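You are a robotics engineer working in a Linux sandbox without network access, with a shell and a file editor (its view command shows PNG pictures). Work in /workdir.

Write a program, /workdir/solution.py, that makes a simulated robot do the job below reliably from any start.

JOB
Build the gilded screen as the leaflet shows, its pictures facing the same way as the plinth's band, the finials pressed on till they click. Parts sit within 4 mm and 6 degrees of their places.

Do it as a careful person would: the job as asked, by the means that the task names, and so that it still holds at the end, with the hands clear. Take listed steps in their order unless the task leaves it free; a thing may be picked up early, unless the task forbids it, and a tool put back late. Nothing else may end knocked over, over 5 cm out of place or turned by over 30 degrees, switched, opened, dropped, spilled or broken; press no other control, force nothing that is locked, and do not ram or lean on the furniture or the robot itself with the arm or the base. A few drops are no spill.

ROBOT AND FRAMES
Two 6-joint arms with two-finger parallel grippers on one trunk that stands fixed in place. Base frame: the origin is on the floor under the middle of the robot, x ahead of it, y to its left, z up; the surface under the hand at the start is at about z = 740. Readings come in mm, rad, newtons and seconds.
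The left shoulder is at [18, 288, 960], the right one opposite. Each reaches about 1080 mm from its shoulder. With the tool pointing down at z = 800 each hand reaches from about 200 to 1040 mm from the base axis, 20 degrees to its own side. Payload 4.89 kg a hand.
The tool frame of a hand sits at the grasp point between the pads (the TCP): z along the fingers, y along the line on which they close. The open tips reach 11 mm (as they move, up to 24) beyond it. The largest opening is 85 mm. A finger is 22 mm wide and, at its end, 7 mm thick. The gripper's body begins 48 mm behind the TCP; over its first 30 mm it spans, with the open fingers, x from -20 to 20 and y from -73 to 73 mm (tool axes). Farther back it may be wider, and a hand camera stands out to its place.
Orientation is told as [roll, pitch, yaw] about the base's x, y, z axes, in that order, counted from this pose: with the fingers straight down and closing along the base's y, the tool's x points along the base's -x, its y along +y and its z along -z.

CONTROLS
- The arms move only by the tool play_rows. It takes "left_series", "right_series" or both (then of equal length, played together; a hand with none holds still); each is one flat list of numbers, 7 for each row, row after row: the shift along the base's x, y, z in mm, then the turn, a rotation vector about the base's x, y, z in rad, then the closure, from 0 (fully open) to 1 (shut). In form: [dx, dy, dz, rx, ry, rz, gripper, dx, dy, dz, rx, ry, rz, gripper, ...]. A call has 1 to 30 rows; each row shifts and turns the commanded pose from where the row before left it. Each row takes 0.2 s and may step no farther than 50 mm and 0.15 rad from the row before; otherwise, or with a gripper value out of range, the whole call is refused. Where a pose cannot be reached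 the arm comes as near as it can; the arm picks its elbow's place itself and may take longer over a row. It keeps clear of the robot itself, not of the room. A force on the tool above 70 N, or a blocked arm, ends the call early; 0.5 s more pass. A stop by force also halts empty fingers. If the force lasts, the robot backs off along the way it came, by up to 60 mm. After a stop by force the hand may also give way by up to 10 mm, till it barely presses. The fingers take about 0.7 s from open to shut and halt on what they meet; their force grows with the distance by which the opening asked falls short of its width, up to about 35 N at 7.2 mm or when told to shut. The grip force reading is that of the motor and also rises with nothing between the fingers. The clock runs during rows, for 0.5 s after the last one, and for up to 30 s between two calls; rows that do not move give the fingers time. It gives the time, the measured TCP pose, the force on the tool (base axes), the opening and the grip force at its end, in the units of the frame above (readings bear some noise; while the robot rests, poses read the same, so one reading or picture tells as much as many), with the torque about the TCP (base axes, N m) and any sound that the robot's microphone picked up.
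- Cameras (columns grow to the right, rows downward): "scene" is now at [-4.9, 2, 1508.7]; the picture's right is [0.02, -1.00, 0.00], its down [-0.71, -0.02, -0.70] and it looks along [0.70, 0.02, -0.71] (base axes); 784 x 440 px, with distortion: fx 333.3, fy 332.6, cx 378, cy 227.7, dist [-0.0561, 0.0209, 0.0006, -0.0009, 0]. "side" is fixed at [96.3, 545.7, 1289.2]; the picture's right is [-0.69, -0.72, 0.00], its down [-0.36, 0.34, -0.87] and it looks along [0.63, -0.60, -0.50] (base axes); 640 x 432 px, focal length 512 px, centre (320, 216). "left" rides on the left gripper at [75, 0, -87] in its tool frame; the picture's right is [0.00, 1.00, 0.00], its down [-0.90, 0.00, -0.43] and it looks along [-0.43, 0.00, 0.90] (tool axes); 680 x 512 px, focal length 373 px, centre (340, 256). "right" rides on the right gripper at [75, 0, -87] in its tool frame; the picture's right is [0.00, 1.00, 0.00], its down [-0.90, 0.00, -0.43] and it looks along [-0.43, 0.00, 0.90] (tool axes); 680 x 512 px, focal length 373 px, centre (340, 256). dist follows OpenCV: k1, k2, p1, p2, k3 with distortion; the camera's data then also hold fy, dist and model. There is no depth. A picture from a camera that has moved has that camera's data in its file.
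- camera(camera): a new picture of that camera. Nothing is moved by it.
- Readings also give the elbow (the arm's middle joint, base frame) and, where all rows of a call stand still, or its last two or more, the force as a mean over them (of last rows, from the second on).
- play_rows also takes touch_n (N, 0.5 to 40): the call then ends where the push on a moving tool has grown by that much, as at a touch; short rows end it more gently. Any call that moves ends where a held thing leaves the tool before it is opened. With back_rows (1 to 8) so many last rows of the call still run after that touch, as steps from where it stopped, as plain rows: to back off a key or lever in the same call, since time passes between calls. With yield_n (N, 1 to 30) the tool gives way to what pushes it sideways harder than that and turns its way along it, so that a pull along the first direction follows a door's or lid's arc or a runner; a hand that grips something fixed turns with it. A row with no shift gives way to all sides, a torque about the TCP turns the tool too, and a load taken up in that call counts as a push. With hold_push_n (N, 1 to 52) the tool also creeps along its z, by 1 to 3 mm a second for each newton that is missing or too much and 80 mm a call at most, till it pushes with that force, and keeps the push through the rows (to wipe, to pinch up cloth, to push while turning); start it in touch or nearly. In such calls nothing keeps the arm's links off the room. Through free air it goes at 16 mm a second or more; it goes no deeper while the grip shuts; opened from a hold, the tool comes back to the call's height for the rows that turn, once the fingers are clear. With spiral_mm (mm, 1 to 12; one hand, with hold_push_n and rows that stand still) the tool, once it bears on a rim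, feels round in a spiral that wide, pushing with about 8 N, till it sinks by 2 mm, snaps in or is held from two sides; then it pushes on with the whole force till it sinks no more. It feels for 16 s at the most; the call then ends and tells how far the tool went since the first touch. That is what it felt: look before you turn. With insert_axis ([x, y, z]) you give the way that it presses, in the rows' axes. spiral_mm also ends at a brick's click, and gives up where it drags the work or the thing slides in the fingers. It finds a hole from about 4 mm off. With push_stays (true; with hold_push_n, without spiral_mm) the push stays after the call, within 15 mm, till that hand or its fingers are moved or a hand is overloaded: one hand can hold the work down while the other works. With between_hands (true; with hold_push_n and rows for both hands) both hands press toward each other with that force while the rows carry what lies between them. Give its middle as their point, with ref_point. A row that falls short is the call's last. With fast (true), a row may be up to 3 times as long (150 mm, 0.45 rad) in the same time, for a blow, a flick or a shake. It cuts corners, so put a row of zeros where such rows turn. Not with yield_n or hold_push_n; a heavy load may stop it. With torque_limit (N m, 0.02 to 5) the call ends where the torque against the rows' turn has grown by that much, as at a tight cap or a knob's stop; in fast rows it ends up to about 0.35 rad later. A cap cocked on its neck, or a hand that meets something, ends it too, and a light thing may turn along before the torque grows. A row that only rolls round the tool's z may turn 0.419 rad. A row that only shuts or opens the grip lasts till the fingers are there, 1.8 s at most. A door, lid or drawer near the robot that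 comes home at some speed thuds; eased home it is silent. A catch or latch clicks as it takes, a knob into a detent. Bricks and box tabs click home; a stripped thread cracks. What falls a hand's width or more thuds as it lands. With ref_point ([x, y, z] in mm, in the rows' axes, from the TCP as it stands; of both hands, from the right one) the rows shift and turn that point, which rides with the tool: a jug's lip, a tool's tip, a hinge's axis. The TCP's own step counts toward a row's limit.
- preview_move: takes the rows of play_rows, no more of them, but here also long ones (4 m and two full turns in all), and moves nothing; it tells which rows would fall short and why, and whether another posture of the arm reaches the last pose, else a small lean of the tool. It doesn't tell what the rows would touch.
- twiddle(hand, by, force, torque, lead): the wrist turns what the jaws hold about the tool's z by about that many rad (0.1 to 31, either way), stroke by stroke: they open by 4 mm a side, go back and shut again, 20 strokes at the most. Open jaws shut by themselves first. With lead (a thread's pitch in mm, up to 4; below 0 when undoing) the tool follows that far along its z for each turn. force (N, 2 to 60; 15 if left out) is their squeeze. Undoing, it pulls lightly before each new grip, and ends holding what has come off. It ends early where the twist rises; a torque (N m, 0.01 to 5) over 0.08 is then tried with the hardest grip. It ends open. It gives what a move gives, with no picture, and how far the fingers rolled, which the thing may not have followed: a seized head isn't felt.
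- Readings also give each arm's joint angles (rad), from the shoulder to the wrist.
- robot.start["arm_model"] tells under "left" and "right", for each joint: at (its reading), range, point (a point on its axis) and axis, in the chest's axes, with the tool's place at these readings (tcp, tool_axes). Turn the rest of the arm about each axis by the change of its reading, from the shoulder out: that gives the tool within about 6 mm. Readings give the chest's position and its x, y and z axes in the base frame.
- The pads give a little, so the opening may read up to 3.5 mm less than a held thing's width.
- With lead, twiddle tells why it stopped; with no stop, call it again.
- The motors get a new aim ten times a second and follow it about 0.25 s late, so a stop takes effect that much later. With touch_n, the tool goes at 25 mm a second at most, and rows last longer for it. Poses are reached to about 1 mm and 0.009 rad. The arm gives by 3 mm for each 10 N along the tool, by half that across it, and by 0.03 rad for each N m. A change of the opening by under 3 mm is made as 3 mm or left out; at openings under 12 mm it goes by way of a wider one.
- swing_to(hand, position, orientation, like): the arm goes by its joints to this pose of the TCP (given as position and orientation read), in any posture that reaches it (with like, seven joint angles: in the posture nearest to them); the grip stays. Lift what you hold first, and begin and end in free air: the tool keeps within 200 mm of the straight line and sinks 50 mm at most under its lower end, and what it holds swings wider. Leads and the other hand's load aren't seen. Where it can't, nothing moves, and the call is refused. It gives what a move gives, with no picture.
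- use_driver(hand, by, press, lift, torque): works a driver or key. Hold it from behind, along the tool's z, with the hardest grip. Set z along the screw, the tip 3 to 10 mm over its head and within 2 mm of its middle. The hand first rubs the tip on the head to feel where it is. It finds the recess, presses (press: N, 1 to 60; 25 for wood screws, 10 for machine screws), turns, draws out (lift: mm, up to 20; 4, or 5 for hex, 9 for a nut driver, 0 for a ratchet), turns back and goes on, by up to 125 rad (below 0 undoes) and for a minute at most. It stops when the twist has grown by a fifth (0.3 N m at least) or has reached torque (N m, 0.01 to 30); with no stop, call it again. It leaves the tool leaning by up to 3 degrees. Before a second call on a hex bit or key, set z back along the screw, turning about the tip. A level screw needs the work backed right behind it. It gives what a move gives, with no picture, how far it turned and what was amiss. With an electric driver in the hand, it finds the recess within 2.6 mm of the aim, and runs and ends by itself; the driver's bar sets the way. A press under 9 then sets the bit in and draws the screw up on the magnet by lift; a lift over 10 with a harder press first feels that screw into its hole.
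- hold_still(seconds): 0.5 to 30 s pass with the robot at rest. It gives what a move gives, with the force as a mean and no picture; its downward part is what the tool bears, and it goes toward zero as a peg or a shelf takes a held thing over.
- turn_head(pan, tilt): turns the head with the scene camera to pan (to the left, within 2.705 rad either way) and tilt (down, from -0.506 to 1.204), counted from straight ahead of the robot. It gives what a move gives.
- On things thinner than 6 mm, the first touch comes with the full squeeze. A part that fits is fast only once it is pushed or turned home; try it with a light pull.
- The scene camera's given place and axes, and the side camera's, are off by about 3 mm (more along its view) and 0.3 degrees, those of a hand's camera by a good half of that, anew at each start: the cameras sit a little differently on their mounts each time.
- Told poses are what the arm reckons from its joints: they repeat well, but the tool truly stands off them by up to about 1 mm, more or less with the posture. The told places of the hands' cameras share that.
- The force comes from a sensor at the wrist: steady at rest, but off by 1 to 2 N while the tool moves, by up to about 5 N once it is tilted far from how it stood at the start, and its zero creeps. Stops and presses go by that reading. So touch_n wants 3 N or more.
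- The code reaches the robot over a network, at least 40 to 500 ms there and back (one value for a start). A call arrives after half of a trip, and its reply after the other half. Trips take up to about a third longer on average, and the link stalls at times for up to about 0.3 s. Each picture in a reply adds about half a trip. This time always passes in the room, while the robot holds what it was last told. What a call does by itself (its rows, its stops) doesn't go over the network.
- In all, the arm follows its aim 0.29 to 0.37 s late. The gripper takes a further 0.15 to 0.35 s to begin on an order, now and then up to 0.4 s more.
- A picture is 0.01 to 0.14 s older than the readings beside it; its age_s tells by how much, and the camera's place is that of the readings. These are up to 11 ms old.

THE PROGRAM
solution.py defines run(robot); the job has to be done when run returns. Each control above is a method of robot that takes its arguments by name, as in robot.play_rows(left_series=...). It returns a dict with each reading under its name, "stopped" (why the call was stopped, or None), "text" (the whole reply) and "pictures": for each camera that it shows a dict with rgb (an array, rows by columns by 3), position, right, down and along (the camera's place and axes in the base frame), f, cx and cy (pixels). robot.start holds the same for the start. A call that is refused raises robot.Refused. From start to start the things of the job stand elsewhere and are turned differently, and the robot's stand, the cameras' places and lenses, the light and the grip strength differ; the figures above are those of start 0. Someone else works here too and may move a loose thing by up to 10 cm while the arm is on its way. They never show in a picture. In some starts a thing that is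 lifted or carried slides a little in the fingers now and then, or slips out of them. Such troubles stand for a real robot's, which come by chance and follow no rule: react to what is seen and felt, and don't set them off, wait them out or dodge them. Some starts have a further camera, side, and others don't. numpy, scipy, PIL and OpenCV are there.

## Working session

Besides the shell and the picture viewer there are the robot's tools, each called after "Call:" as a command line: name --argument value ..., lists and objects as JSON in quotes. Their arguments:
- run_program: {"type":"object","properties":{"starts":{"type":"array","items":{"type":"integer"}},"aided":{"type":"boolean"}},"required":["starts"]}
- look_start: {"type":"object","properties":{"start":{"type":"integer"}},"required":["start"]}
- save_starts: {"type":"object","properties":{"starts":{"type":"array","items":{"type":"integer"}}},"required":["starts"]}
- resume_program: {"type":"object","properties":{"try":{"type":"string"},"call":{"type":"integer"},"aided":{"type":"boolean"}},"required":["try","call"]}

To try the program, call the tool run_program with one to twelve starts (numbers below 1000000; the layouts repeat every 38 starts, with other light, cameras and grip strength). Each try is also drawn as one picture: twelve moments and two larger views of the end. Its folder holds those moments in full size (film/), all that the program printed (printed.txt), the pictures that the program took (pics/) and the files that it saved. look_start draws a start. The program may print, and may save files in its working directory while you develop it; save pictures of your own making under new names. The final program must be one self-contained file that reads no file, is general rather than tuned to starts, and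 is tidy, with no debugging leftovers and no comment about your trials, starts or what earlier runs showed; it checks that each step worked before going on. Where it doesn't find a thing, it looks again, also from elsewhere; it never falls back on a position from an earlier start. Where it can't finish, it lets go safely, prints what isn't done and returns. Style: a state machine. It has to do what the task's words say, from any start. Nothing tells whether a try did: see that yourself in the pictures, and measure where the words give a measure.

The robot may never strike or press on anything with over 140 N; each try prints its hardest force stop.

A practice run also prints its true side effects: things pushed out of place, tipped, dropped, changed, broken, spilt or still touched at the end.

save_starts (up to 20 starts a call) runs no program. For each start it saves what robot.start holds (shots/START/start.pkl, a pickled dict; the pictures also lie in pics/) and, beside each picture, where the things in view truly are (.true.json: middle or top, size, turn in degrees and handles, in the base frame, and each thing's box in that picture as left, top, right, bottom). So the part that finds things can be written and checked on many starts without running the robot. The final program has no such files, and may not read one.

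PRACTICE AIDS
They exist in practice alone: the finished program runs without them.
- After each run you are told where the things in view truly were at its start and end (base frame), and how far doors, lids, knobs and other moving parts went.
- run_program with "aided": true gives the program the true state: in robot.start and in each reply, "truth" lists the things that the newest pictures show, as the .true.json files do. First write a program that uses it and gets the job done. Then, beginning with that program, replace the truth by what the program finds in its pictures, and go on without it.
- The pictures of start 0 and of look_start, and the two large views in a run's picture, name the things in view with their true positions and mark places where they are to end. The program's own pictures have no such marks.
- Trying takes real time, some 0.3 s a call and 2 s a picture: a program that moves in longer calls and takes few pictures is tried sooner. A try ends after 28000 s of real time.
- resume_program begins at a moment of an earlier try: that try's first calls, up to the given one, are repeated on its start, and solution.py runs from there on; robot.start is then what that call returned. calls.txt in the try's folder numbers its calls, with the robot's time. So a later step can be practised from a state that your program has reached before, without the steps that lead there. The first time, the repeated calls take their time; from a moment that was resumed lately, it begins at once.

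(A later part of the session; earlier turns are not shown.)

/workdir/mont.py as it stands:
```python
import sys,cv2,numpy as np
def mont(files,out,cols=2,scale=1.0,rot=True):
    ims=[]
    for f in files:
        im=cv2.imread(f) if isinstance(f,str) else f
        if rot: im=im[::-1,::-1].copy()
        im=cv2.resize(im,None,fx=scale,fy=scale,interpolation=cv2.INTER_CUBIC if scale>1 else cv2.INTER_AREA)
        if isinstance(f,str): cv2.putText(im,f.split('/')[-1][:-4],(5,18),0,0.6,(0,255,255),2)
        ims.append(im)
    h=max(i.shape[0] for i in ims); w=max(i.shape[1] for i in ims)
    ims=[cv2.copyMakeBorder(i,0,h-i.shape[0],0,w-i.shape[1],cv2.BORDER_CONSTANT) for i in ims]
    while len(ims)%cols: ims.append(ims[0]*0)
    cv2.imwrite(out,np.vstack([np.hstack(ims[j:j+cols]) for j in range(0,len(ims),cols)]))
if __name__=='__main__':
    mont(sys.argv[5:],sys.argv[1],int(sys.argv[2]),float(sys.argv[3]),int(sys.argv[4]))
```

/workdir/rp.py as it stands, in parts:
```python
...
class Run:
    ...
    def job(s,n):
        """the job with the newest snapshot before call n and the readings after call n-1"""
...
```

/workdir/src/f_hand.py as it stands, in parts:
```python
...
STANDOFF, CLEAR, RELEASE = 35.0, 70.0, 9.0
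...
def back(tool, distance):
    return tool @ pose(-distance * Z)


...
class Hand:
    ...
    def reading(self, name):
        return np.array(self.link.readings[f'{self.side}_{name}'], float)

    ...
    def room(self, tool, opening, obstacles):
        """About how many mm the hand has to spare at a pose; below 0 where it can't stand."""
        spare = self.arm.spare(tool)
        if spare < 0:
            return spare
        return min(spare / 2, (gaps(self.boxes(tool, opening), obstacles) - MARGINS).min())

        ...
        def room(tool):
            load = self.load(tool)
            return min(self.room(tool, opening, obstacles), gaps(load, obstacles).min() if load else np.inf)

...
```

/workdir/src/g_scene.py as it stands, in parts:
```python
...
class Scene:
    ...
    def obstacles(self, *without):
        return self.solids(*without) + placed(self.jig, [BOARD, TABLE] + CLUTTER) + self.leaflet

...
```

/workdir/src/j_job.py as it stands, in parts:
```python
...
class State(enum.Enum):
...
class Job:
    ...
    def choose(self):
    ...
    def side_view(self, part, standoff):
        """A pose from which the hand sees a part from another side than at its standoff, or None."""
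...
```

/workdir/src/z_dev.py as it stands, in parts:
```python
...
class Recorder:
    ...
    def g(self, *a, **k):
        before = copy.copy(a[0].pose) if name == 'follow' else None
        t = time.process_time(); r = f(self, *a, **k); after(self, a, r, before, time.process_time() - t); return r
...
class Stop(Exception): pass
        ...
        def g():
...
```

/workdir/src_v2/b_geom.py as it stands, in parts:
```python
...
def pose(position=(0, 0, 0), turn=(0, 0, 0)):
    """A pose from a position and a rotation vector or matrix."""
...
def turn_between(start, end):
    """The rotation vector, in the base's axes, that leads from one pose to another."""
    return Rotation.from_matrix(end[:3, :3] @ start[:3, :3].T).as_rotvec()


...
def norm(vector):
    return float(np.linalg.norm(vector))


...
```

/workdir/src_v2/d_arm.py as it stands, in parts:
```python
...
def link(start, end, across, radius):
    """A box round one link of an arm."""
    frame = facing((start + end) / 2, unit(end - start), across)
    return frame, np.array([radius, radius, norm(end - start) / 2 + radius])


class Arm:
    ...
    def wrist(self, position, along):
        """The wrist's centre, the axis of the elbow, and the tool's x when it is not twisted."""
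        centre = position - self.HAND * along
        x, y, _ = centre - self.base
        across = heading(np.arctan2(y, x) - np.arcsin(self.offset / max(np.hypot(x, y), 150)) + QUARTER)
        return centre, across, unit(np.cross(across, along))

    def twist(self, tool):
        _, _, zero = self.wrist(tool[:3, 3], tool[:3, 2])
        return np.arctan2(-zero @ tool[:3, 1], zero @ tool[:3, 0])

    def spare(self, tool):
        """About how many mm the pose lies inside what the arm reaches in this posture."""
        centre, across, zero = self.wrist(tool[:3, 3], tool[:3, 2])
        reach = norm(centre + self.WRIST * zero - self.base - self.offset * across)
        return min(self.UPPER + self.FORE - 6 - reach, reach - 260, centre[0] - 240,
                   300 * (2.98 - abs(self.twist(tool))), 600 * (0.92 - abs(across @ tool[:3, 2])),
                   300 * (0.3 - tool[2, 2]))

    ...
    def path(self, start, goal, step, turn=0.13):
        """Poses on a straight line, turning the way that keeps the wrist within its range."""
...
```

```bash
cd /workdir && grep -n -B22 -A8 "#350 " runs/016_start7/log.txt | cut -c1-200; cat dv.py | head -40
```

```text
581-  measure 2 q 0.63 off [-0.2 -0.8 141.3 0.1 0.2 0.1] moved [0.3 -0.0 0.4 0.0 0.2 0.1] anchor [0.5 -0.0] jig [714.7 -58.2 781.0 -0.3] 1s
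582-   #338 r 3 rows [0.0 1.0 -7.0] {'touch_n': 8} -> [714.1 -140.1 967.1] F [0.2 -0.4 0.4] w 8.2  
583-   #339 camera {'camera': 'right'}
584-   #340 camera {'camera': 'left'}
585-  measure 2 q 0.65 off [0.1 0.3 134.7 0.2 -0.6 0.0] moved [-0.2 -0.3 0.2 0.1 -0.3 0.1] anchor [0.7 -0.0] jig [714.0 -58.5 781.0 -0.1] 1s
586-INSERT call 340 t 712.8 real 993
587-   #341 r 12 rows [0.0 0.0 -10.0] {'touch_n': 5} -> [714.2 -140.2 956.8] F [-0.2 0.2 0.3] w 8.2  
588-   #342 r 23 rows [0.0 0.0 -85.0] {'touch_n': 8} -> [714.4 -140.2 871.3] F [0.0 -0.4 0.7] w 8.2  
589-   #343 r 7 rows [0.0 0.0 -5.0] {'touch_n': 5} -> [714.4 -140.2 866.5] F [0.1 0.2 0.3] w 8.2  
590-RELEASE call 343 t 725.0 real 1004
591-   #344 r 2 rows [0.0 0.0 0.0]  -> [714.3 -140.2 866.5] F [0.2 0.2 0.2] w 16.7  
592-   #345 r 6 rows [0.0 0.0 70.0]  -> [714.2 -140.2 936.4] F [0.3 -0.3 -0.3] w 16.7  
593-CHECK call 345 t 728.6 real 1006
594-   #346 camera {'camera': 'right'}
595-   #347 camera {'camera': 'left'}
596-  measure 2 q 0.48 off [-1.3 -1.2 1.0 -0.1 0.2 0.5] moved [-1.1 -1.3 1.1 -0.1 0.2 0.2] anchor [0.6 -0.1] jig [714.8 -58.5 781.0 -0.4] 1s
597-  paint 1.0
598-   #348 l 19 rows [-167.0 538.0 137.0]  -> [469.6 469.6 1081.1] F [0.2 -0.6 -0.1] w 85.3  
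599-CHOOSE call 348 t 734.5 real 1012
600-  plan rail -82.0 cost 3.1 sink 16 from [-98.1 224.2 -23.9] [('right', 18, 40, [0.0, 0.0, 29.6], [0.0, 0.0, -1.0])]
601-APPROACH call 348 t 734.5 real 1017
602-   #349 r 2 rows [-28.0 0.0 28.0]  -> [686.4 -140.2 964.6] F [-0.1 -0.2 -0.1] w 85.3  
603:   #350 r 12 rows [-112.0 231.0 -117.0]  -> [614.6 15.9 912.6] F [0.5 0.0 -0.6] w 85.3 stopped in row 10 (right hand): the force on the tool passed its limit at 88 N (the readings are from after t
604-  TROUBLE the right hand fell short of its goal: stopped in row 10 (right hand): the force on the tool passed its limit at 88 N (the readings are from after the stop); the commanded pose is now th
605-  PRINT While trying to come near the part and see where it lies: the right hand fell short of its goal: stopped in row 10 (right hand): the force on the tool passed its limit at 88 N (the reading
606-RECOVER call 350 t 743.6 real 1039
607-   #351 r 2 rows [0.0 0.0 0.0]  -> [617.8 8.7 924.5] F [1.5 -9.1 15.1] w 41.5  {'heard': 'thud'}
608-   #352 r 6 rows [-33.0 -38.0 49.0]  -> [582.8 -25.0 965.3] F [0.7 0.1 -0.2] w 40.1  
609-CHOOSE call 352 t 747.6 real 1073
610-  plan rail -82.0 cost 3.1 sink 16 from [-98.1 224.2 -23.9] [('right', 18, 40, [0.0, 0.0, 29.6], [0.0, 0.0, -1.0])]
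611-APPROACH call 352 t 747.6 real 1079
"""dev helpers: load the sources, draw overlays"""
import pickle,glob,json,os,sys,time
for f in sorted(glob.glob('/workdir/src/[a-y]_*.py')): exec(compile(open(f).read(),f,'exec'))
from mont import mont
_vi=View.__init__
def _v(s,p,*a,**k): _vi(s,p,*a,**k); s.rgb=p['rgb']
View.__init__=_v
def pic(path):
    if path.endswith('.pkl'):
        r=pickle.load(open(path,'rb')); return r['pictures'][list(r['pictures'])[0]]
    p=json.load(open(path[:-4]+'.json')); p['rgb']=cv2.imread(path)[:,:,::-1].copy(); return p
def overlay(view,items,s=3,crop=True,gamma=0.7,pad=25,blockers=()):
    im=(np.power(view.rgb[:,:,::-1]/255.,gamma)*255).astype(np.uint8)
    im=cv2.resize(im,None,fx=s,fy=s,interpolation=cv2.INTER_CUBIC); allp=[]
    for sh,fr in items:
        pts,n=view.outline(sh,fr,blockers); px=view.project(apply(fr,pts)); allp.append(px)
        for u in px: cv2.circle(im,(int((u[0]*s-.5)*16),int((u[1]*s-.5)*16)),14,(255,255,0),-1,cv2.LINE_AA,4)
    allp=np.vstack(allp)
    if crop and len(allp):
        a=np.maximum(allp.min(0)-pad,0)*s; b=(allp.max(0)+pad)*s
        im=im[int(a[1]):int(b[1]),int(a[0]):int(b[0])]
    return im
import dev
def rp(v): return dict(position=v.eye,right=v.camera[:3,0],down=v.camera[:3,1],along=v.camera[:3,2],f=v.focal[0],cx=340,cy=256,rgb=v.rgb)
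def toolpose(r,side): return pose(r[side+'_position'],Rotation.from_euler('xyz',r[side+'_orientation']).as_matrix()@np.diag([-1.,1,-1]))
def rct(v,F,o,u,w,ru,rv,s,gamma=0.6,grid=10): return dev.rect(rp(v),apply(F,o),F[:3,:3]@u,F[:3,:3]@w,ru,rv,s,gamma,grid)
```

```bash
cd /workdir && cat > t40.py <<'E'
from rp import *
r=Run('016_start7')
j=r.job(350); h=j.hands[1]; s=j.scene
a=h.tool; print(a.round(2))
print(r.rep[349][1]['text'][:900])
import re
line=[l for l in open(r.dir+'/calls.txt')][349]
print(line[:1500])
E
OMP_NUM_THREADS=1 python t40.py
```

```text
[[  -0.    -1.     0.   686.4]
 [  -1.     0.     0.  -140.2]
 [  -0.    -0.    -1.   964.6]
 [   0.     0.     0.     1. ]]
time_s: 743.6
left_position: [469.9, 470.0, 1080.9]
left_orientation: [0.006, 0.003, 0.002]
left_wrist_force: [0.2, -0.3, -0.2]
left_torque: [0.01, 0.05, 0.0]
left_width: 85.3
left_finger_force: 0.1
left_joint angles: [-0.447, -0.232, 0.0, 1.932, 1.7, 1.578, -0.447]
left_elbow: [-24.8, 372.2, 1374.0]
right_position: [614.6, 15.9, 912.6]
right_orientation: [-0.241, -0.758, 1.214]
right_wrist_force: [0.5, 0.0, -0.6]
right_torque: [0.01, 0.04, 0.0]
right_width: 85.3
right_finger_force: 0.0
right_joint angles: [0.351, 0.513, 0.0, 1.979, 3.211, 1.213, -0.63]
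right_elbow: [253.9, -340.9, 1329.9]
right joints allow a turn about the tool's z of: [3.665, -2.269]
chest position: [0.4, 0.1, 960.0]
chest axes: [[1.0, 0.0006, -0.0001], [-0.0006, 1.0, 0.0001], [0.0001, -0.0001, 1.0]]
head pan, tilt: [0.002, 0.791]
stops so far: 1, the hardest at 88 N
stopped in row 10 (right hand): the force on the to
350 743.6 s play_rows
```

```bash
cd /workdir && cat > t40.py <<'E'
from rp import *
r=Run('016_start7')
j=r.job(349); j.choose(); h=j.hands[1]; s=j.scene
part=j.plan.part; g=j.plan.legs[0].grasp
goal=j.side_view(part, back(part.pose@g.tool,STANDOFF)); print(goal.round(2))
j2=r.job(350); a=j2.hands[1].tool
ob=s.obstacles()
for t in h.arm.path(a,goal,15,0.07):
    print(t[:3,3].round(), [round(h.room(t,w,ob),1) for w in (16.7,85)])
E
OMP_NUM_THREADS=1 python t40.py
```

```text
[[-2.6000e-01 -8.7000e-01  4.3000e-01  5.9140e+02]
 [-4.5000e-01  5.0000e-01  7.4000e-01  1.2012e+02]
 [-8.5000e-01 -0.0000e+00 -5.2000e-01  8.2712e+02]
 [ 0.0000e+00  0.0000e+00  0.0000e+00  1.0000e+00]]
[ 682. -128.  958.] [np.float64(15.1), np.float64(16.0)]
[ 677. -115.  952.] [np.float64(8.1), np.float64(3.3)]
[ 673. -103.  945.] [np.float64(11.3), np.float64(-3.4)]
[668. -91. 938.] [np.float64(8.3), np.float64(-9.0)]
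[664. -78. 932.] [np.float64(7.4), np.float64(-5.0)]
[659. -66. 925.] [np.float64(9.8), np.float64(3.3)]
[655. -53. 919.] [np.float64(10.0), np.float64(-1.0)]
[650. -41. 912.] [np.float64(14.1), np.float64(3.5)]
[646. -29. 906.] [np.float64(17.8), np.float64(5.2)]
[641. -16. 899.] [np.float64(17.3), np.float64(4.8)]
[637.  -4. 893.] [np.float64(18.1), np.float64(6.7)]
[632.   9. 886.] [np.float64(22.7), np.float64(7.0)]
[628.  21. 879.] [np.float64(21.6), np.float64(8.7)]
[623.  33. 873.] [np.float64(27.5), np.float64(14.8)]
[619.  46. 866.] [np.float64(33.4), np.float64(23.0)]
[614.  58. 860.] [np.float64(39.3), np.float64(28.6)]
[609.  71. 853.] [np.float64(45.1), np.float64(31.5)]
[605.  83. 847.] [np.float64(49.1), np.float64(35.8)]
[600.  95. 840.] [np.float64(36.5), np.float64(36.5)]
[596. 108. 834.] [np.float64(24.0), np.float64(24.0)]
[591. 120. 827.] [np.float64(13.7), np.float64(13.7)]
```

```bash
cd /workdir && for s in 10 5 9; do echo == $s; grep -v "PRINT While\|  paint" runs/016_start$s/log.txt | grep -m1 -B16 -A14 "no free way" | cut -c1-200; done
```

```text
== 10
   #516 l 2 rows [0.0 0.0 0.0]  -> [747.0 -35.9 951.9] F [-0.4 1.9 2.2] w 30.4  
   #517 l 6 rows [-68.0 0.0 18.0]  -> [678.8 -36.4 970.1] F [0.1 2.2 2.0] w 30.4  
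CHECK call 517 t 1173.9 real 1531
   #518 camera {'camera': 'left'}
   #519 camera {'camera': 'right'}
  measure 2 q 0.62 off [-0.4 0.2 1.4 0.8 0.0] moved [-0.2 0.2 1.4 -0.0 0.7 -0.0] anchor [-0.1 -0.3] jig [765.3 4.9 781.9 -0.0] 1s
   #520 r 15 rows [-294.0 -470.0 29.0]  -> [469.3 -470.3 1080.6] F [1.0 0.7 0.2] w 85.2  
CHOOSE call 520 t 1179.5 real 1537
  plan finial 41.0 cost 4.02 sink 0 from [89.4 127.2 -20.1] [('left', 20.8, 34.8, [-15.8, 0.0, 24.8], [0.97, -0.0, -0.26])]
APPROACH call 520 t 1179.5 real 1541
   #521 l 3 rows [0.0 0.0 40.0]  -> [679.6 -36.3 1010.0] F [-0.6 1.9 1.6] w 85.2  
   #522 l 11 rows [175.0 210.0 -29.0]  -> [854.0 173.5 981.1] F [0.6 1.8 2.2] w 85.2  
   #523 l 5 rows [1.0 0.0 -150.0]  -> [854.7 173.7 831.0] F [0.5 1.8 2.5] w 85.2  
   #524 camera {'camera': 'left'}
  follow finial True q 0.78 [-0.1 -1.7 -0.6 0.6 0.1 -0.0]
   #525 r 2 rows [0.0 0.0 -1.0]  -> [469.6 -470.1 1079.7] F [0.5 1.1 0.1] w 85.2  
  TROUBLE no free way for the left hand
RECOVER call 525 t 1194.4 real 1556
   #526 l 2 rows [0.0 0.0 0.0]  -> [854.7 173.7 831.2] F [0.7 1.7 2.7] w 35.2  
   #527 l 6 rows [-30.0 31.0 55.0]  -> [824.5 204.7 885.9] F [0.8 1.3 2.1] w 35.2  
CHOOSE call 527 t 1199.8 real 1560
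  plan finial 41.0 cost 4.42 sink 0 from [87.6 127.9 -20.1] [('left', 20.8, 34.8, [-17.0, 0.0, 20.5], [1.0, -0.0, 0.0])]
APPROACH call 527 t 1199.8 real 1564
   #528 l 3 rows [28.0 -30.0 -55.0]  -> [853.1 174.3 830.9] F [0.7 2.0 2.9] w 85.2  
   #529 camera {'camera': 'left'}
  follow finial True q 0.79 [-0.4 0.2 0.3 -0.2 0.2 0.0]
   #530 r 2 rows [0.0 0.0 0.0]  -> [469.6 -470.4 1079.7] F [1.3 1.2 0.6] w 85.2  
  TROUBLE no free way for the left hand
RECOVER call 530 t 1211.3 real 1584
   #531 l 2 rows [0.0 0.0 0.0]  -> [852.9 174.7 831.1] F [0.5 1.7 2.2] w 35.2  
   #532 l 6 rows [-30.0 31.0 55.0]  -> [822.4 206.1 886.3] F [0.7 1.8 2.3] w 35.2  
== 5
   #719 r 5 rows [-88.0 -83.0 -32.0]  -> [681.4 -237.1 915.7] F [-1.4 -0.3 0.7] w 84.8  
   #720 camera {'camera': 'right'}
   #721 r 5 rows [-139.0 37.0 20.0]  -> [542.1 -201.2 935.6] F [-0.4 -0.2 -0.1] w 84.8  
   #722 camera {'camera': 'right'}
   #723 r 7 rows [140.0 144.0 70.0]  -> [682.1 -56.3 1005.9] F [-1.6 -0.6 0.4] w 84.8  
   #724 r 4 rows [0.0 -1.0 -90.0]  -> [682.5 -57.5 915.9] F [-1.2 -0.6 0.7] w 84.8  
   #725 camera {'camera': 'right'}
   #726 r 2 rows [15.0 -18.0 32.0]  -> [697.7 -75.2 947.5] F [-1.5 -0.1 0.4] w 84.8  
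   #727 r 13 rows [-228.0 -395.0 132.0]  -> [469.2 -470.2 1080.0] F [0.1 2.2 -0.7] w 84.8  
   #728 camera {'camera': 'scene'}
  follow crest True q 0.4 [-0.0 -0.4 -0.1 0.0 -0.0 0.8]
  search finial False [([-198.0, 384.0, -32.0], 0.68)] 2s
CHOOSE call 728 t 1609.8 real 2014
  plan finial 123.0 cost 4.61 sink 0 from [-198.0 383.9 -31.5] [('right', 20.8, 34.8, [-15.9, 0.0, 27.4], [0.97, -0.0, -0.26])]
APPROACH call 728 t 1609.8 real 2016
   #729 l 2 rows [0.0 0.0 -1.0]  -> [469.4 470.1 1080.1] F [1.0 -0.1 0.0] w 84.8  
  TROUBLE no free way for the right hand
RECOVER call 729 t 1618.1 real 2021
   #730 r 2 rows [0.0 0.0 0.0]  -> [469.2 -470.2 1080.0] F [0.3 1.9 -0.8] w 34.4  
   #731 r 6 rows [0.0 0.0 70.0]  -> [469.1 -470.3 1149.8] F [0.2 1.2 -0.5] w 34.4  
CHOOSE call 731 t 1622.0 real 2023
  plan finial 123.0 cost 4.61 sink 0 from [-198.0 383.9 -31.5] [('right', 20.8, 34.8, [-15.9, 0.0, 27.4], [0.97, -0.0, -0.26])]
APPROACH call 731 t 1622.0 real 2025
   #732 l 2 rows [1.0 0.0 0.0]  -> [470.6 470.3 1080.5] F [1.0 0.3 0.3] w 84.8  
  TROUBLE no free way for the right hand
RECOVER call 732 t 1625.2 real 2027
   #733 r 2 rows [0.0 0.0 0.0]  -> [469.2 -470.3 1149.7] F [0.4 1.7 -0.8] w 34.4  
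   #734 r 6 rows [0.0 0.0 70.0]  -> [469.1 -470.2 1219.8] F [0.3 0.6 -0.3] w 34.4  
CHOOSE call 734 t 1628.6 real 2029
  plan finial 123.0 cost 4.61 sink 0 from [-198.0 383.9 -31.5] [('right', 20.8, 34.8, [-15.9, 0.0, 27.4], [0.97, -0.0, -0.26])]
APPROACH call 734 t 1628.6 real 2030
== 9
INSERT call 204 t 463.9 real 660
   #205 l 12 rows [0.0 0.0 -10.0] {'touch_n': 5} -> [564.4 189.0 955.4] F [0.5 0.5 0.2] w 8.0  
   #206 l 23 rows [0.0 -1.0 -85.0] {'touch_n': 8} -> [564.7 189.0 869.6] F [0.5 0.7 0.7] w 8.0  
   #207 l 6 rows [0.0 0.0 -4.0] {'touch_n': 5} -> [564.2 189.0 865.7] F [0.1 0.5 1.1] w 8.0  
RELEASE call 207 t 474.9 real 672
   #208 l 2 rows [0.0 0.0 0.0]  -> [564.2 189.0 865.8] F [0.4 0.5 1.2] w 16.8  
   #209 l 6 rows [1.0 0.0 70.0]  -> [565.0 189.2 935.5] F [0.4 0.9 0.0] w 16.8  
CHECK call 209 t 478.8 real 676
   #210 camera {'camera': 'left'}
   #211 camera {'camera': 'right'}
  measure 2 q 0.55 off [-0.3 -1.8 0.2 -0.5 0.7 0.1] moved [-0.8 -2.3 -0.4 -0.5 0.7 0.1] anchor [-0.0 0.2] jig [564.4 106.2 781.9 -0.1] 1s
   #212 r 21 rows [-17.0 -586.0 136.0]  -> [469.7 -470.9 1080.4] F [0.1 0.3 -0.7] w 85.3  
CHOOSE call 212 t 485.9 real 683
  plan green panel 0.0 cost 5.81 sink 30 from [-11.0 -347.3 -3.8] [('left', 8, 22, [0.0, 0.0, 54.1], [0.0, 0.0, -1.0])]
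APPROACH call 212 t 485.9 real 691
   #213 r 2 rows [0.0 1.0 0.0]  -> [469.8 -469.9 1080.2] F [0.2 -0.2 -1.0] w 85.3  
  TROUBLE no free way for the left hand
RECOVER call 213 t 493.7 real 696
   #214 l 2 rows [0.0 0.0 0.0]  -> [565.1 189.1 935.4] F [0.6 0.3 -0.1] w 22.0  
   #215 l 6 rows [1.0 0.0 70.0]  -> [565.7 188.9 1005.2] F [0.5 0.5 0.1] w 22.0  
CHOOSE call 215 t 497.4 real 698
  plan green panel 0.0 cost 5.81 sink 30 from [-11.0 -347.3 -3.8] [('left', 8, 22, [0.0, 0.0, 54.1], [0.0, 0.0, -1.0])]
APPROACH call 215 t 497.4 real 704
   #216 r 2 rows [0.0 0.0 0.0]  -> [469.8 -469.9 1080.2] F [0.0 0.1 -0.9] w 85.3  
  TROUBLE no free way for the left hand
RECOVER call 216 t 504.9 real 709
   #217 l 2 rows [0.0 0.0 0.0]  -> [565.7 188.9 1005.3] F [0.5 0.5 0.3] w 22.0  
   #218 l 6 rows [1.0 0.0 70.0]  -> [566.8 189.2 1075.7] F [0.4 0.3 0.7] w 22.0  
CHOOSE call 218 t 508.4 real 712
  plan green panel 0.0 cost 5.81 sink 30 from [-11.0 -347.3 -3.8] [('left', 8, 22, [0.0, 0.0, 54.1], [0.0, 0.0, -1.0])]
APPROACH call 218 t 508.4 real 718
```

```bash
cd /workdir && for s in 5 6; do echo == $s; grep -v "PRINT While\|  paint\|camera {" runs/016_start$s/log.txt | grep -m1 -B24 -A12 "could not be lined" | cut -c1-170; done
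```

```text
== 5
APPROACH call 73 t 139.2 real 283
   #74 l 28 rows [188.0 -249.0 -77.0]  -> [659.3 222.0 1001.1] F [0.1 0.9 0.1] w 85.1  
   #75 l 4 rows [59.0 -22.0 -62.0]  -> [718.1 199.2 939.1] F [0.1 0.8 0.8] w 85.1  
  follow post True q 0.67 [1.1 -0.7 -0.6 0.0 -0.0 0.8]
   #77 l 2 rows [-28.0 0.0 28.0]  -> [690.3 199.7 966.7] F [0.6 0.5 1.0] w 44.5  
   #78 l 14 rows [3.0 57.0 -23.0]  -> [693.4 256.6 944.1] F [-0.2 -0.6 0.4] w 44.5  
  follow post True q 0.53 [-0.6 0.7 0.2 -0.0 0.0 -0.3]
GRASP call 79 t 165.9 real 308
   #80 l 2 rows [0.0 -1.0 0.0]  -> [693.0 255.6 943.9] F [0.0 0.3 0.8] w 44.5  
   #81 l 13 rows [1.0 0.0 -35.0] {'touch_n': 5} -> [694.1 255.7 908.6] F [0.0 0.0 0.8] w 44.5  
   #82 l 2 rows [0.0 0.0 0.0]  -> [694.1 255.7 908.7] F [0.0 0.1 0.9] w 22.1  
   #83 l 7 rows [0.0 0.0 40.0]  -> [694.1 255.6 948.9] F [0.2 -0.1 0.0] w 22.1  
CARRY call 83 t 175.5 real 318
   #84 l 4 rows [-64.0 0.0 64.0]  -> [629.9 256.0 1013.0] F [0.2 0.2 0.2] w 22.1  
   #85 l 27 rows [-16.0 -373.0 -68.0]  -> [614.8 -115.8 945.5] F [-0.2 0.6 0.3] w 22.1  
   #86 r 13 rows [62.0 388.0 -230.0]  -> [532.6 -82.4 850.2] F [2.9 0.7 1.7] w 85.1  
ALIGN call 86 t 187.6 real 334
  measure 2 q 0.63 off [1.2 1.5 33.0 -0.1 -0.5 0.8] moved [0.2 2.3 -0.6 0.1 -0.2 0.7] anchor [0.0 -0.0] jig [614.6 7.5 782.4 -0.1] 1s
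   #89 l 4 rows [0.0 0.0 -9.0] {'touch_n': 8} -> [615.1 -115.6 936.7] F [-0.2 0.3 0.7] w 22.1  
  measure 2 q 0.64 off [0.1 0.3 24.3 -0.9 0.0 -0.0] moved [0.1 -0.3 0.5 -0.2 -0.0 0.3] anchor [0.0 -0.0] jig [614.8 7.3 782.4 -0.0] 1s
  measure 2 q 0.65 off [-0.1 0.3 24.4 -0.9 0.1 0.2] moved [-0.1 -0.1 0.2 0.0 0.0 0.2] anchor [0.0 -0.0] jig [614.8 7.2 782.4 -0.0] 1s
  measure 2 q 0.64 off [-0.0 0.3 24.4 -0.8 0.1 0.0] moved [0.0 -0.0 -0.0 0.1 -0.0 -0.2] anchor [0.0 -0.0] jig [614.8 7.2 782.4 -0.0] 1s
  measure 2 q 0.64 off [-0.0 0.3 24.4 -0.8 0.1 0.2] moved [-0.0 0.0 -0.1 -0.0 0.0 0.2] anchor [0.0 -0.0] jig [614.8 7.2 782.4 -0.0] 1s
  measure 2 q 0.64 off [-0.1 0.3 24.4 -0.8 0.1 0.2] moved [-0.0 -0.0 0.2 0.1 0.0 0.0] anchor [0.0 -0.0] jig [614.9 7.1 782.4 -0.1] 1s
  TROUBLE the post could not be lined up
RECOVER call 99 t 191.0 real 361
   #100 l 3 rows [0.0 0.0 9.0]  -> [615.0 -115.7 945.8] F [-0.7 -0.3 -0.1] w 22.1  
REPLAN call 100 t 202.0 real 365
  plan post -123.0 cost 1.29 sink 0 from [78.5 248.9 61.0] [('left', 22.1, None, [0.2, -1.9, 130.9], [-0.0, -0.0, -1.0])]
CARRY call 100 t 202.0 real 365
   #101 l 2 rows [0.0 -2.0 0.0]  -> [614.6 -118.2 945.4] F [-0.2 0.6 -0.5] w 22.1  
   #102 r 2 rows [0.0 3.0 1.0]  -> [532.6 -79.4 851.2] F [2.3 0.8 0.5] w 85.1  
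ALIGN call 102 t 204.9 real 369
  measure 2 q 0.64 off [0.0 0.4 33.3 0.2 0.1 0.0] moved [0.2 0.6 -0.3 -0.1 0.0 -0.3] anchor [0.0 -0.0] jig [614.8 7.5 782.4 -0.1] 1s
   #105 l 4 rows [0.0 1.0 -9.0] {'touch_n': 8} -> [615.0 -117.0 937.0] F [-0.1 0.8 0.4] w 22.1  
   #106 l 2 rows [0.0 -2.0 -1.0] {'touch_n': 8} -> [615.0 -119.0 935.8] F [0.0 0.2 0.3] w 22.1  
  measure 2 q 0.65 off [-0.1 -0.4 23.6 0.2 0.2 0.4] moved [-0.6 -0.4 0.1 -0.0 0.1 0.4] anchor [0.0 -0.0] jig [614.4 7.2 782.4 -0.1] 1s
== 6
   #76 l 22 rows [221.0 -358.0 -204.0]  -> [689.3 113.1 875.8] F [0.3 1.4 -0.7] w 85.1  
  follow post True q 0.76 [-0.2 -0.4 -0.7 0.0 0.0 2.0]
   #78 l 4 rows [0.0 0.0 90.0]  -> [689.1 113.5 966.5] F [0.2 0.6 -1.6] w 44.5  
   #79 l 12 rows [55.0 93.0 -21.0]  -> [744.1 207.0 946.0] F [0.5 -0.1 0.3] w 44.5  
  follow post True q 0.65 [-0.2 -0.0 -0.4 -0.0 -0.0 -0.3]
GRASP call 80 t 149.0 real 310
   #81 l 2 rows [0.0 -1.0 -1.0]  -> [744.1 206.2 944.8] F [0.3 0.3 0.5] w 44.5  
   #82 l 13 rows [0.0 0.0 -35.0] {'touch_n': 5} -> [744.3 206.3 909.9] F [0.3 0.2 0.8] w 44.5  
   #83 l 2 rows [0.0 0.0 0.0]  -> [744.3 206.3 909.9] F [0.5 0.1 0.7] w 22.0  
   #84 l 7 rows [0.0 0.0 40.0]  -> [744.4 206.3 950.0] F [0.4 0.4 -0.5] w 22.0  
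CARRY call 84 t 157.5 real 319
   #85 l 4 rows [-64.0 0.0 64.0]  -> [680.4 206.4 1014.0] F [0.7 0.1 -0.3] w 22.0  
   #86 l 26 rows [-16.0 -375.0 -68.0]  -> [665.7 -169.0 946.0] F [0.4 0.2 0.3] w 22.0  
   #87 r 13 rows [112.0 338.0 -228.0]  -> [581.2 -131.5 851.7] F [1.6 2.2 1.2] w 85.1  
ALIGN call 87 t 168.9 real 334
  measure 2 q 0.64 off [1.8 0.8 33.1 0.2 -0.1 0.1] moved [1.2 1.2 -0.3 0.0 -0.0 0.4] anchor [0.0 -0.0] jig [665.4 -44.7 782.8 -0.0] 1s
   #90 l 4 rows [-3.0 -1.0 -9.0] {'touch_n': 8} -> [662.3 -169.6 937.4] F [0.1 0.2 0.4] w 22.0  
   #91 l 2 rows [3.0 -1.0 0.0] {'touch_n': 8} -> [665.8 -170.8 937.5] F [-0.1 -0.1 0.4] w 22.0  
   #92 l 3 rows [-3.0 3.0 0.0] {'touch_n': 8} -> [662.4 -167.9 937.5] F [0.4 0.0 0.0] w 22.0  
  measure 2 q 0.66 off [-0.3 0.2 24.1 -0.5 -0.6 0.2] moved [0.4 0.3 -0.2 -0.0 0.0 0.2] anchor [0.0 -0.0] jig [665.5 -44.8 782.8 0.1] 1s
  measure 2 q 0.65 off [-0.3 0.3 24.1 -0.5 -0.6 0.1] moved [-0.0 0.1 -0.0 0.0 -0.0 -0.1] anchor [0.0 -0.0] jig [665.5 -44.8 782.8 0.1] 1s
  measure 2 q 0.65 off [-0.3 0.3 24.2 -0.5 -0.6 0.1] moved [-0.0 0.0 -0.0 -0.0 0.0 -0.1] anchor [0.0 -0.0] jig [665.5 -44.8 782.8 0.1] 1s
  measure 2 q 0.66 off [-0.3 0.3 24.2 -0.5 -0.6 0.1] moved [0.0 -0.0 0.0 -0.0 -0.0 -0.0] anchor [0.0 -0.0] jig [665.5 -44.8 782.8 0.1] 1s
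  measure 2 q 0.65 off [-0.3 0.3 24.2 -0.5 -0.6 0.1] moved [-0.0 -0.0 -0.0 0.0 0.0 -0.0] anchor [0.0 -0.0] jig [665.4 -44.8 782.8 0.1] 1s
  TROUBLE the post could not be lined up
RECOVER call 102 t 174.0 real 359
   #103 l 3 rows [0.0 0.0 9.0]  -> [662.6 -167.9 946.1] F [0.5 -0.2 -0.5] w 22.0  
REPLAN call 103 t 181.9 real 361
  plan post -123.0 cost 1.66 sink 0 from [79.5 250.9 60.9] [('left', 22.0, None, [-1.6, -1.6, 131.4], [-0.0, -0.0, -1.0])]
CARRY call 103 t 181.9 real 361
   #104 l 2 rows [1.0 -1.0 0.0]  -> [663.6 -168.9 946.3] F [0.2 0.2 -0.1] w 22.0  
   #105 r 2 rows [2.0 0.0 -1.0]  -> [583.3 -131.8 850.5] F [1.3 2.9 1.3] w 85.1  
ALIGN call 105 t 184.5 real 365
  measure 2 q 0.66 off [-0.3 0.5 33.1 0.0 -0.1 0.0] moved [-0.3 0.5 -0.4 0.0 0.0 -0.1] anchor [0.0 -0.0] jig [665.4 -44.3 782.8 0.0] 1s
   #108 l 4 rows [-1.0 -2.0 -9.0] {'touch_n': 8} -> [662.3 -170.7 937.4] F [0.5 0.3 0.2] w 22.0  
   #109 l 2 rows [3.0 0.0 0.0] {'touch_n': 8} -> [665.8 -170.7 937.0] F [0.2 0.3 0.2] w 22.0  
   #110 l 3 rows [-3.0 3.0 0.0] {'touch_n': 8} -> [662.7 -167.9 937.2] F [0.5 0.1 -0.3] w 22.0  
```

```bash
cd /workdir && cat > t41.py <<'E'
from rp import *
import sys
r=Run(sys.argv[1]); c=int(sys.argv[2]); n=int(sys.argv[3])
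j=r.job(c+1)
rob=j.link.robot
call0=j.link.call
def call(control,**k):
    if control=='play_rows':
        side='left' if 'left_series' in k else 'right'; h=j.hands[side=='right']; a=h.tool
        rows=np.reshape(k[side+'_series'],(-1,7))
    rr=call0(control,**k)
    if control=='play_rows' and 'touch_n' in k and k['touch_n']==8:
        b=h.tool
        print(rob.n,len(rows),'cmd',rows[:,:3].sum(0).round(1),np.degrees(rows[:,3:6].sum(0)).round(2),'got',(b-a)[:3,3].round(1),np.degrees(turn_between(a,b)).round(2),'euler',np.degrees(h.reading('orientation')).round(2))
    return rr
j.link.call=call
st=State.CHOOSE
while rob.n<n:
    try: st=getattr(j,st.name.lower())()
    except Trouble as e: print(e); j.troubles+=1; st=State.RECOVER
E
grep -n "^CHOOSE" runs/016_start6/log.txt | head -5; OMP_NUM_THREADS=1 python t41.py 016_start6 75 180
```

```text
128:CHOOSE call 75 t 128.0 real 292
231:CHOOSE call 135 t 220.4 real 422
272:CHOOSE call 159 t 266.9 real 479
330:CHOOSE call 198 t 329.4 real 565
388:CHOOSE call 223 t 389.2 real 647
90 4 cmd [-3. -1. -9.] [-0.  -0.5 -0. ] got [-3.6 -1.2 -8.9] [-0.   -0.52 -0.  ] euler [-0.52 -0.11 89.73]
91 2 cmd [ 3. -1.  0.] [ 0.5  1.  -0. ] got [ 3.5 -1.2  0.1] [ 0.52  1.03 -0.05] euler [ 0.52 -0.63 89.67]
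92 3 cmd [-3.  3.  0.] [-1. -1. -0.] got [-3.4  2.9  0. ] [-1.15 -1.08  0.06] euler [-0.57  0.52 89.73]
the post could not be lined up
108 4 cmd [-1. -2. -9.] [ 0.5 -0.5  0. ] got [-1.3 -1.9 -9. ] [ 0.51 -0.46 -0.  ] euler [-0.57 -0.52 89.73]
109 2 cmd [3. 0. 0.] [ 0.  1. -0.] got [ 3.5  0.  -0.4] [-0.11  1.09 -0.05] euler [ 0.52 -0.4  89.67]
110 3 cmd [-3.  3.  0.] [-1. -1.  0.] got [-3.1  2.8  0.2] [-0.98 -1.2   0.  ] euler [-0.69  0.57 89.67]
the post could not be lined up
126 4 cmd [-1.  2. -9.] [-0.5 -0.  -0. ] got [-0.8  2.1 -8.7] [-0.46  0.01  0.  ] euler [-0.11  0.57 89.21]
149 4 cmd [  0.   1. -10.] [-0.5 -0.  -0. ] got [ -0.4   0.8 -10.1] [-0.52  0.06 -0.  ] euler [-0.17  0.52 89.9 ]
150 2 cmd [-1. -1.  0.] [ 0.5 -0.5  0. ] got [-0.9 -1.4 -0.1] [ 0.51 -0.52  0.  ] euler [-0.69  0.   89.9 ]
174 4 cmd [-3. -2. -8.] [ 1. -1.  0.] got [-3.2 -2.2 -8.3] [ 1.09 -0.57  0.05] euler [-0.69 -0.8  90.13]
175 2 cmd [0. 0. 0.] [-0.  -0.5  0. ] got [ 0.  -0.1 -0.1] [-0.11 -0.52 -0.06] euler [-1.2  -0.69 90.07]
176 2 cmd [0. 3. 0.] [-1.  0. -0.] got [0.  3.2 0.1] [-0.97 -0.    0.06] euler [-1.2   0.29 90.13]
179 3 cmd [ 4. -3.  0.] [1.  1.5 0. ] got [ 4.1 -3.   0.4] [0.91 1.43 0.  ] euler [ 0.23 -0.63 90.13]
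180 2 cmd [-3.  0.  0.] [-0. -1.  0.] got [-3.3 -0.3 -0.3] [ 0.   -1.03 -0.01] euler [-0.8  -0.63 90.13]
181 3 cmd [3. 3. 0.] [-1.  1. -0.] got [ 3.2  3.3 -0.3] [-0.92  0.92 -0.05] euler [ 0.11  0.29 90.07]
184 2 cmd [-2. -3.  0.] [ 1.  -0.5  0. ] got [-1.8 -2.9  0.3] [ 1.09 -0.63  0.05] euler [-0.52 -0.8  90.13]
185 2 cmd [-2.  1.  0.] [-0.5 -0.5 -0. ] got [-2.1  1.2 -0.1] [-0.63 -0.4  -0.  ] euler [-0.92 -0.17 90.13]
186 2 cmd [3. 0. 0.] [ 0.  1. -0.] got [ 3.5 -0.2  0.4] [0.06 1.03 0.  ] euler [ 0.11 -0.23 90.13]
189 2 cmd [-3. -1.  0.] [ 0.5 -1.   0. ] got [-3.5 -1.1 -0.4] [ 0.57 -1.03 -0.07] euler [-0.92 -0.8  90.07]
190 2 cmd [3. 1. 0.] [-0.5  1.  -0. ] got [3.2 1.  0. ] [-0.57  1.03  0.01] euler [ 0.11 -0.23 90.07]
191 2 cmd [ 0. -1.  0.] [ 0.5 -0.   0. ] got [ 0.  -1.  -0.2] [0.57 0.   0.06] euler [ 0.11 -0.8  90.13]
```

View /workdir/runs/016_start9/film.png

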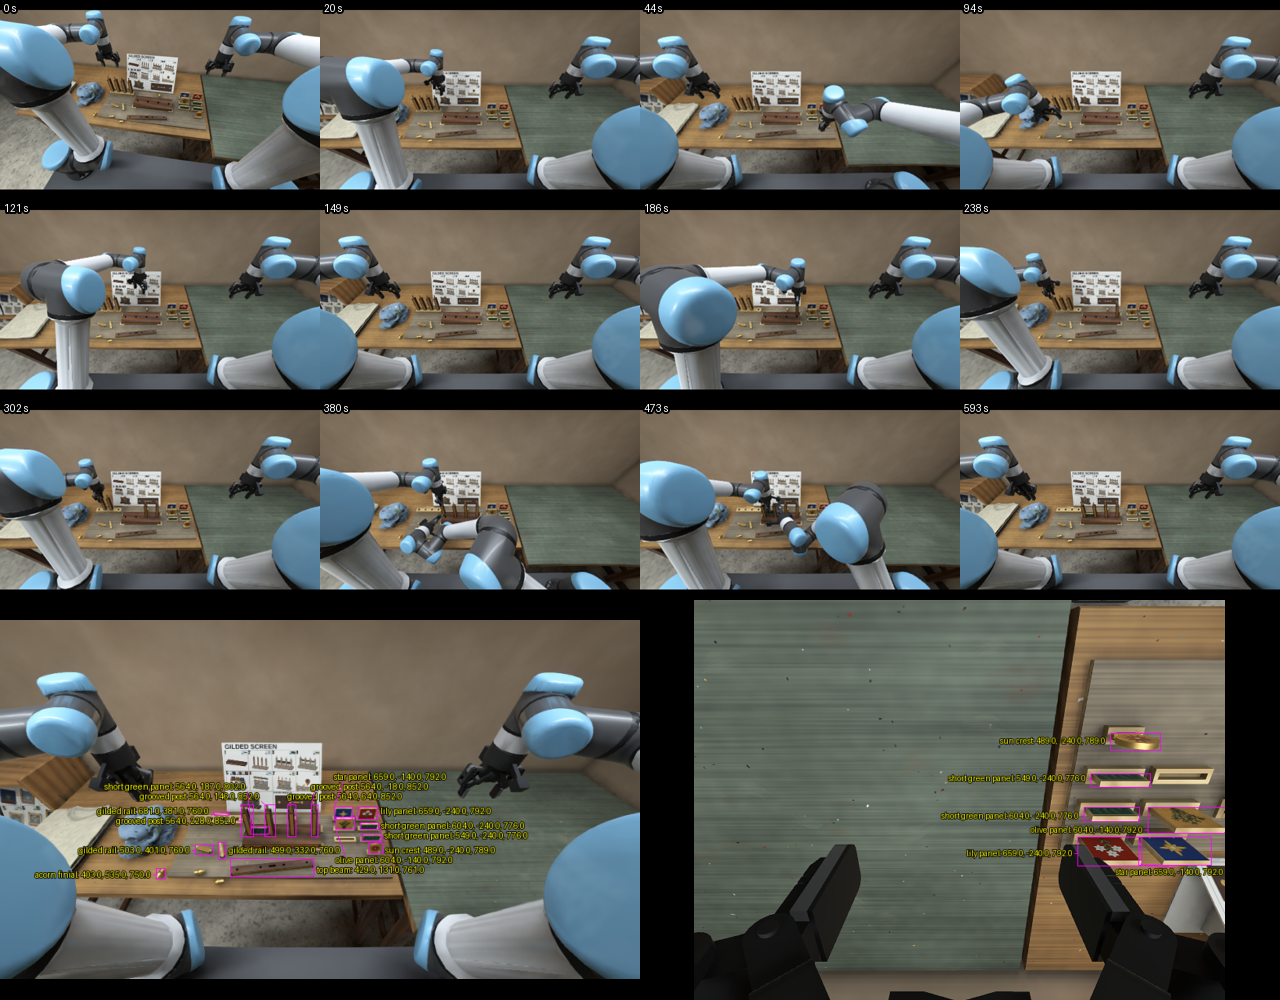

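```bash
cd /workdir && grep -v "PRINT While\|  paint\|camera {" runs/016_start8/log.txt | grep -m1 -B24 -A8 "fell short" | cut -c1-170;  echo; grep -v "^   #" runs/016_start6/log.txt | grep -E "beam" | cut -c1-200 | head; tail -5 runs/016_start6/log.txt | cut -c1-200
```

```text
GRASP call 638 t 1444.3 real 1828
   #639 l 2 rows [0.0 3.0 -1.0]  -> [450.3 537.0 804.0] F [0.1 -1.1 -0.6] w 30.5  
   #640 l 13 rows [4.0 0.0 -35.0] {'touch_n': 5} -> [453.2 537.0 768.9] F [0.2 -0.9 -0.2] w 30.5  
   #641 l 2 rows [0.0 0.0 0.0]  -> [453.2 537.0 768.9] F [0.1 -0.8 -0.6] w 20.5  
   #642 l 7 rows [0.0 0.0 40.0]  -> [453.9 536.8 809.1] F [-0.1 -0.4 -0.8] w 20.5  
CARRY call 642 t 1453.8 real 1835
   #643 l 3 rows [0.0 0.0 40.0]  -> [453.9 537.0 849.4] F [0.1 -0.7 -0.7] w 20.5  
   #644 l 10 rows [166.0 -163.0 231.0]  -> [619.3 374.5 1080.4] F [-1.2 -0.9 -1.3] w 20.5  
   #645 l 8 rows [-24.0 -147.0 -106.0]  -> [595.3 227.3 974.7] F [-0.5 -1.3 -1.3] w 20.5  
   #646 r 18 rows [129.0 657.0 -32.0]  -> [598.3 185.8 1047.4] F [0.7 -0.2 0.6] w 85.3  
ALIGN call 646 t 1466.4 real 1849
  measure 2 q 0.72 off [0.5 -0.6 26.3 -0.6 -0.1] moved [0.1 -0.3 2.9 0.1 -0.8 -0.1] anchor [-0.1 0.1] jig [612.0 104.7 782.3 -0.1] 1s
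   #649 l 4 rows [0.0 1.0 -10.0] {'touch_n': 8} -> [595.5 228.2 965.3] F [-0.9 -1.4 -1.7] w 20.5  
   #650 l 2 rows [0.0 0.0 0.0] {'touch_n': 8} -> [595.5 228.1 965.4] F [-0.8 -1.2 -1.6] w 20.5  
  measure 2 q 0.72 off [-0.3 0.1 16.2 0.8 0.1] moved [0.1 0.1 0.1 -0.2 -0.2 -4.0] anchor [0.0 0.1] jig [612.0 104.7 782.3 -0.2] 1s
   #653 l 2 rows [0.0 0.0 -1.0] {'touch_n': 8} -> [595.3 228.2 964.1] F [-0.9 -1.4 -1.6] w 20.5  
INSERT call 653 t 1474.4 real 1862
   #654 l 12 rows [0.0 0.0 -10.0] {'touch_n': 5} -> [595.4 228.2 954.2] F [-1.0 -1.6 -1.4] w 20.5  
   #655 l 12 rows [0.0 0.0 -10.0] {'touch_n': 5} -> [595.4 228.3 951.5] F [-0.5 -1.6 0.4] w 20.5 stopped in row 8 (left hand): touch 
SNAP call 655 t 1480.0 real 1874
   #656 l 16 rows [0.0 0.0 -14.0] {'touch_n': 20} -> [595.5 228.0 949.8] F [-0.1 -1.5 0.4] w 20.8 stopped in row 12 (left hand): touch {'heard': 'snap'}
RELEASE call 656 t 1483.1 real 1884
   #657 l 2 rows [0.0 0.0 0.0]  -> [595.5 228.3 949.0] F [-0.7 -1.5 -1.5] w 29.7  
   #658 l 6 rows [-70.0 0.0 0.0]  -> [555.2 227.2 950.2] F [-0.8 -1.4 -1.5] w 29.7  
  TROUBLE the left hand fell short of its goal: None
RECOVER call 658 t 1486.5 real 1888
   #659 l 2 rows [0.0 0.0 0.0]  -> [555.2 227.0 950.3] F [-0.9 -1.4 -1.8] w 38.3  
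   #660 l 6 rows [-70.0 0.0 1.0]  -> [549.1 226.1 952.1] F [-0.6 -1.4 -1.9] w 38.3  
  TROUBLE the left hand fell short of its goal: None
RECOVER call 660 t 1489.3 real 1890
   #661 l 2 rows [0.0 0.0 0.0]  -> [549.0 226.2 952.2] F [-0.8 -1.7 -2.2] w 47.5  
   #662 l 6 rows [-70.0 0.0 2.0]  -> [542.7 225.3 953.2] F [-0.4 -1.2 -1.6] w 47.5  
  TROUBLE the left hand fell short of its goal: None

  search beam False [([-193.0, 99.0, -32.0], 0.64)] 6s
  follow beam True q 0.64 [-0.7 -0.4 0.2 0.0 0.0 0.1]
  follow beam True q 0.5 [0.2 0.7 -1.4 -0.0 -0.0 -0.3]
  follow beam True q 0.58 [0.6 0.4 0.8 0.0 -0.0 0.3]
  follow beam True q 0.62 [-0.9 -0.9 0.8 0.0 0.0 0.0]
  follow beam True q 0.46 [1.1 0.9 -2.3 -0.0 -0.1 0.0]
  follow beam True q 0.47 [-1.4 -1.1 2.2 0.0 0.1 -0.0]
  PRINT Not done: beam, finial, finial, finial, finial, crest.
  follow crest False q 0.37 [0.0 0.0 0.0 -0.0 0.0 -0.0]
  search crest False [([-75.0, -345.0, 13.0], 0.51)] 2s
CHOOSE call 681 t 1280.6 real 1658
FINISH call 681 t 1280.6 real 1666
  PRINT Not done: beam, finial, finial, finial, finial, crest.
```

```bash
cd /workdir && cat > t42.py <<'E'
from rp import *
r=Run('016_start8')
for n in (657,658,660,662,664,670,680):
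    j=r.job(n+1); h=j.hands[0]; t=h.tool
    c,ac,z=h.arm.wrist(t[:3,3],t[:3,2])
    print(n,t[:3,3].round(),t[:3,2].round(2),'spare',round(h.arm.spare(t)),'centre',c.round(),'knuckle',(c+100*z).round(),'reach',round(norm(c+100*z-h.arm.base-h.arm.offset*ac)),h.reading('joint angles'),h.reading('elbow'),'twist',round(h.arm.twist(t),2))
print(r.rep[657][1]['text'][600:])
print(r.R['start']['arm_model']['left'])
E
OMP_NUM_THREADS=1 python t42.py; ls t*.py | tr '\n' ' '; grep -l preview *.py
```

```text
657 [596. 228. 949.] [ 1.   -0.   -0.01] spare 81 centre [354. 229. 951.] knuckle [353. 229. 851.] reach 341 [1.850e-01 8.430e-01 0.000e+00 2.285e+00 4.691e+00 1.754e+00 3.000e-03] [ 371.1  355.1 1243.1] twist -0.0
658 [555. 227. 950.] [ 1.   -0.   -0.02] spare 45 centre [313. 228. 954.] knuckle [311. 228. 854.] reach 305 [0.213 0.834 0.    2.379 4.768 1.78  0.005] [ 365.9  346.  1245.1] twist -0.01
660 [549. 226. 952.] [ 1.    0.01 -0.02] spare 41 centre [307. 225. 958.] knuckle [305. 225. 858.] reach 301 [0.229 0.822 0.    2.395 4.761 1.805 0.009] [ 362.1  343.1 1248.9] twist -0.01
662 [543. 225. 953.] [ 1.    0.   -0.03] spare 33 centre [301. 224. 962.] knuckle [297. 225. 862.] reach 293 [0.236 0.813 0.    2.41  4.76  1.812 0.01 ] [ 358.   340.9 1252. ] twist -0.01
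664 [537. 224. 954.] [ 1.    0.   -0.03] spare 29 centre [295. 223. 963.] knuckle [292. 224. 863.] reach 289 [0.244 0.81  0.    2.423 4.768 1.82  0.01 ] [ 357.   339.  1252.9] twist -0.01
670 [518. 222. 959.] [ 1.    0.01 -0.05] spare 13 centre [277. 219. 971.] knuckle [272. 220. 871.] reach 273 [0.278 0.784 0.    2.464 4.766 1.862 0.017] [ 347.   330.9 1261. ] twist -0.02
680 [466. 216. 969.] [ 1.    0.03 -0.09] spare -27 centre [226. 208. 992.] knuckle [216. 212. 892.] reach 233 [0.386 0.717 0.    2.569 4.754 1.986 0.044] [ 316.  308. 1280.] twist -0.04
]
right_width: 85.3
right_finger_force: 0.2
right_joint angles: [0.677, 0.557, 0.0, 1.271, 2.279, 1.569, 1.145]
right_elbow: [230.2, -273.9, 1321.0]
left joints allow a turn about the tool's z of: [2.967, -2.967]
chest position: [-0.2, 0.0, 960.1]
chest axes: [[1.0, 0.0, 0.0], [0.0, 1.0, 0.0], [0.0, 0.0, 1.0]]
head pan, tilt: [0.002, 0.789]
{'at': [0.02461, 0.15848, 0.0, 1.75039, 1.90939, 1.57115, 0.02426], 'range': [[-2.96706, 2.96706], [-1.65806, 1.95477], [0.0, 0.0], [0.03491, 2.86234], [-1.15192, 4.76475], [-2.96706, 2.96706], [-3.05433, 3.05433]], 'point': [[60.0, 420.0, 0.0], [56.6, 282.0, 0.0], [56.6, 282.0, 0.0], [126.9, 411.3, 419.7], [496.6, 402.2, 289.7], [493.5, 275.3, 289.7], [593.5, 272.8, 189.7]], 'axis': [[0.0, 0.0, -1.0], [0.0247, 0.9997, 0.0], [0.0, 0.0, 0.0], [0.0247, 0.9997, 0.0], [-0.0247, -0.9997, 0.0], [0.9997, -0.0247, 0.0006], [-0.0006, -0.0004, 1.0]], 'slides': [False, False, False, False, False, False, False], 'tcp': [593.6, 272.9, 47.7], 'tool_axes': [[-1.0, 0.0005, -0.0006], [0.0005, 1.0, 0.0004], [0.0006, 0.0004, -1.0]]}
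t1.py t10.py t11.py t12.py t13.py t14.py t15.py t16.py t17.py t18.py t19.py t2.py t20.py t21.py t22.py t23.py t24.py t25.py t26.py t27.py t28.py t29.py t3.py t30.py t31.py t32.py t33.py t34.py t35.py t36.py t37.py t38.py t39.py t4.py t40.py t41.py t42.py t5.py t6.py t7.py t8.py t9.py solution_x.py
```

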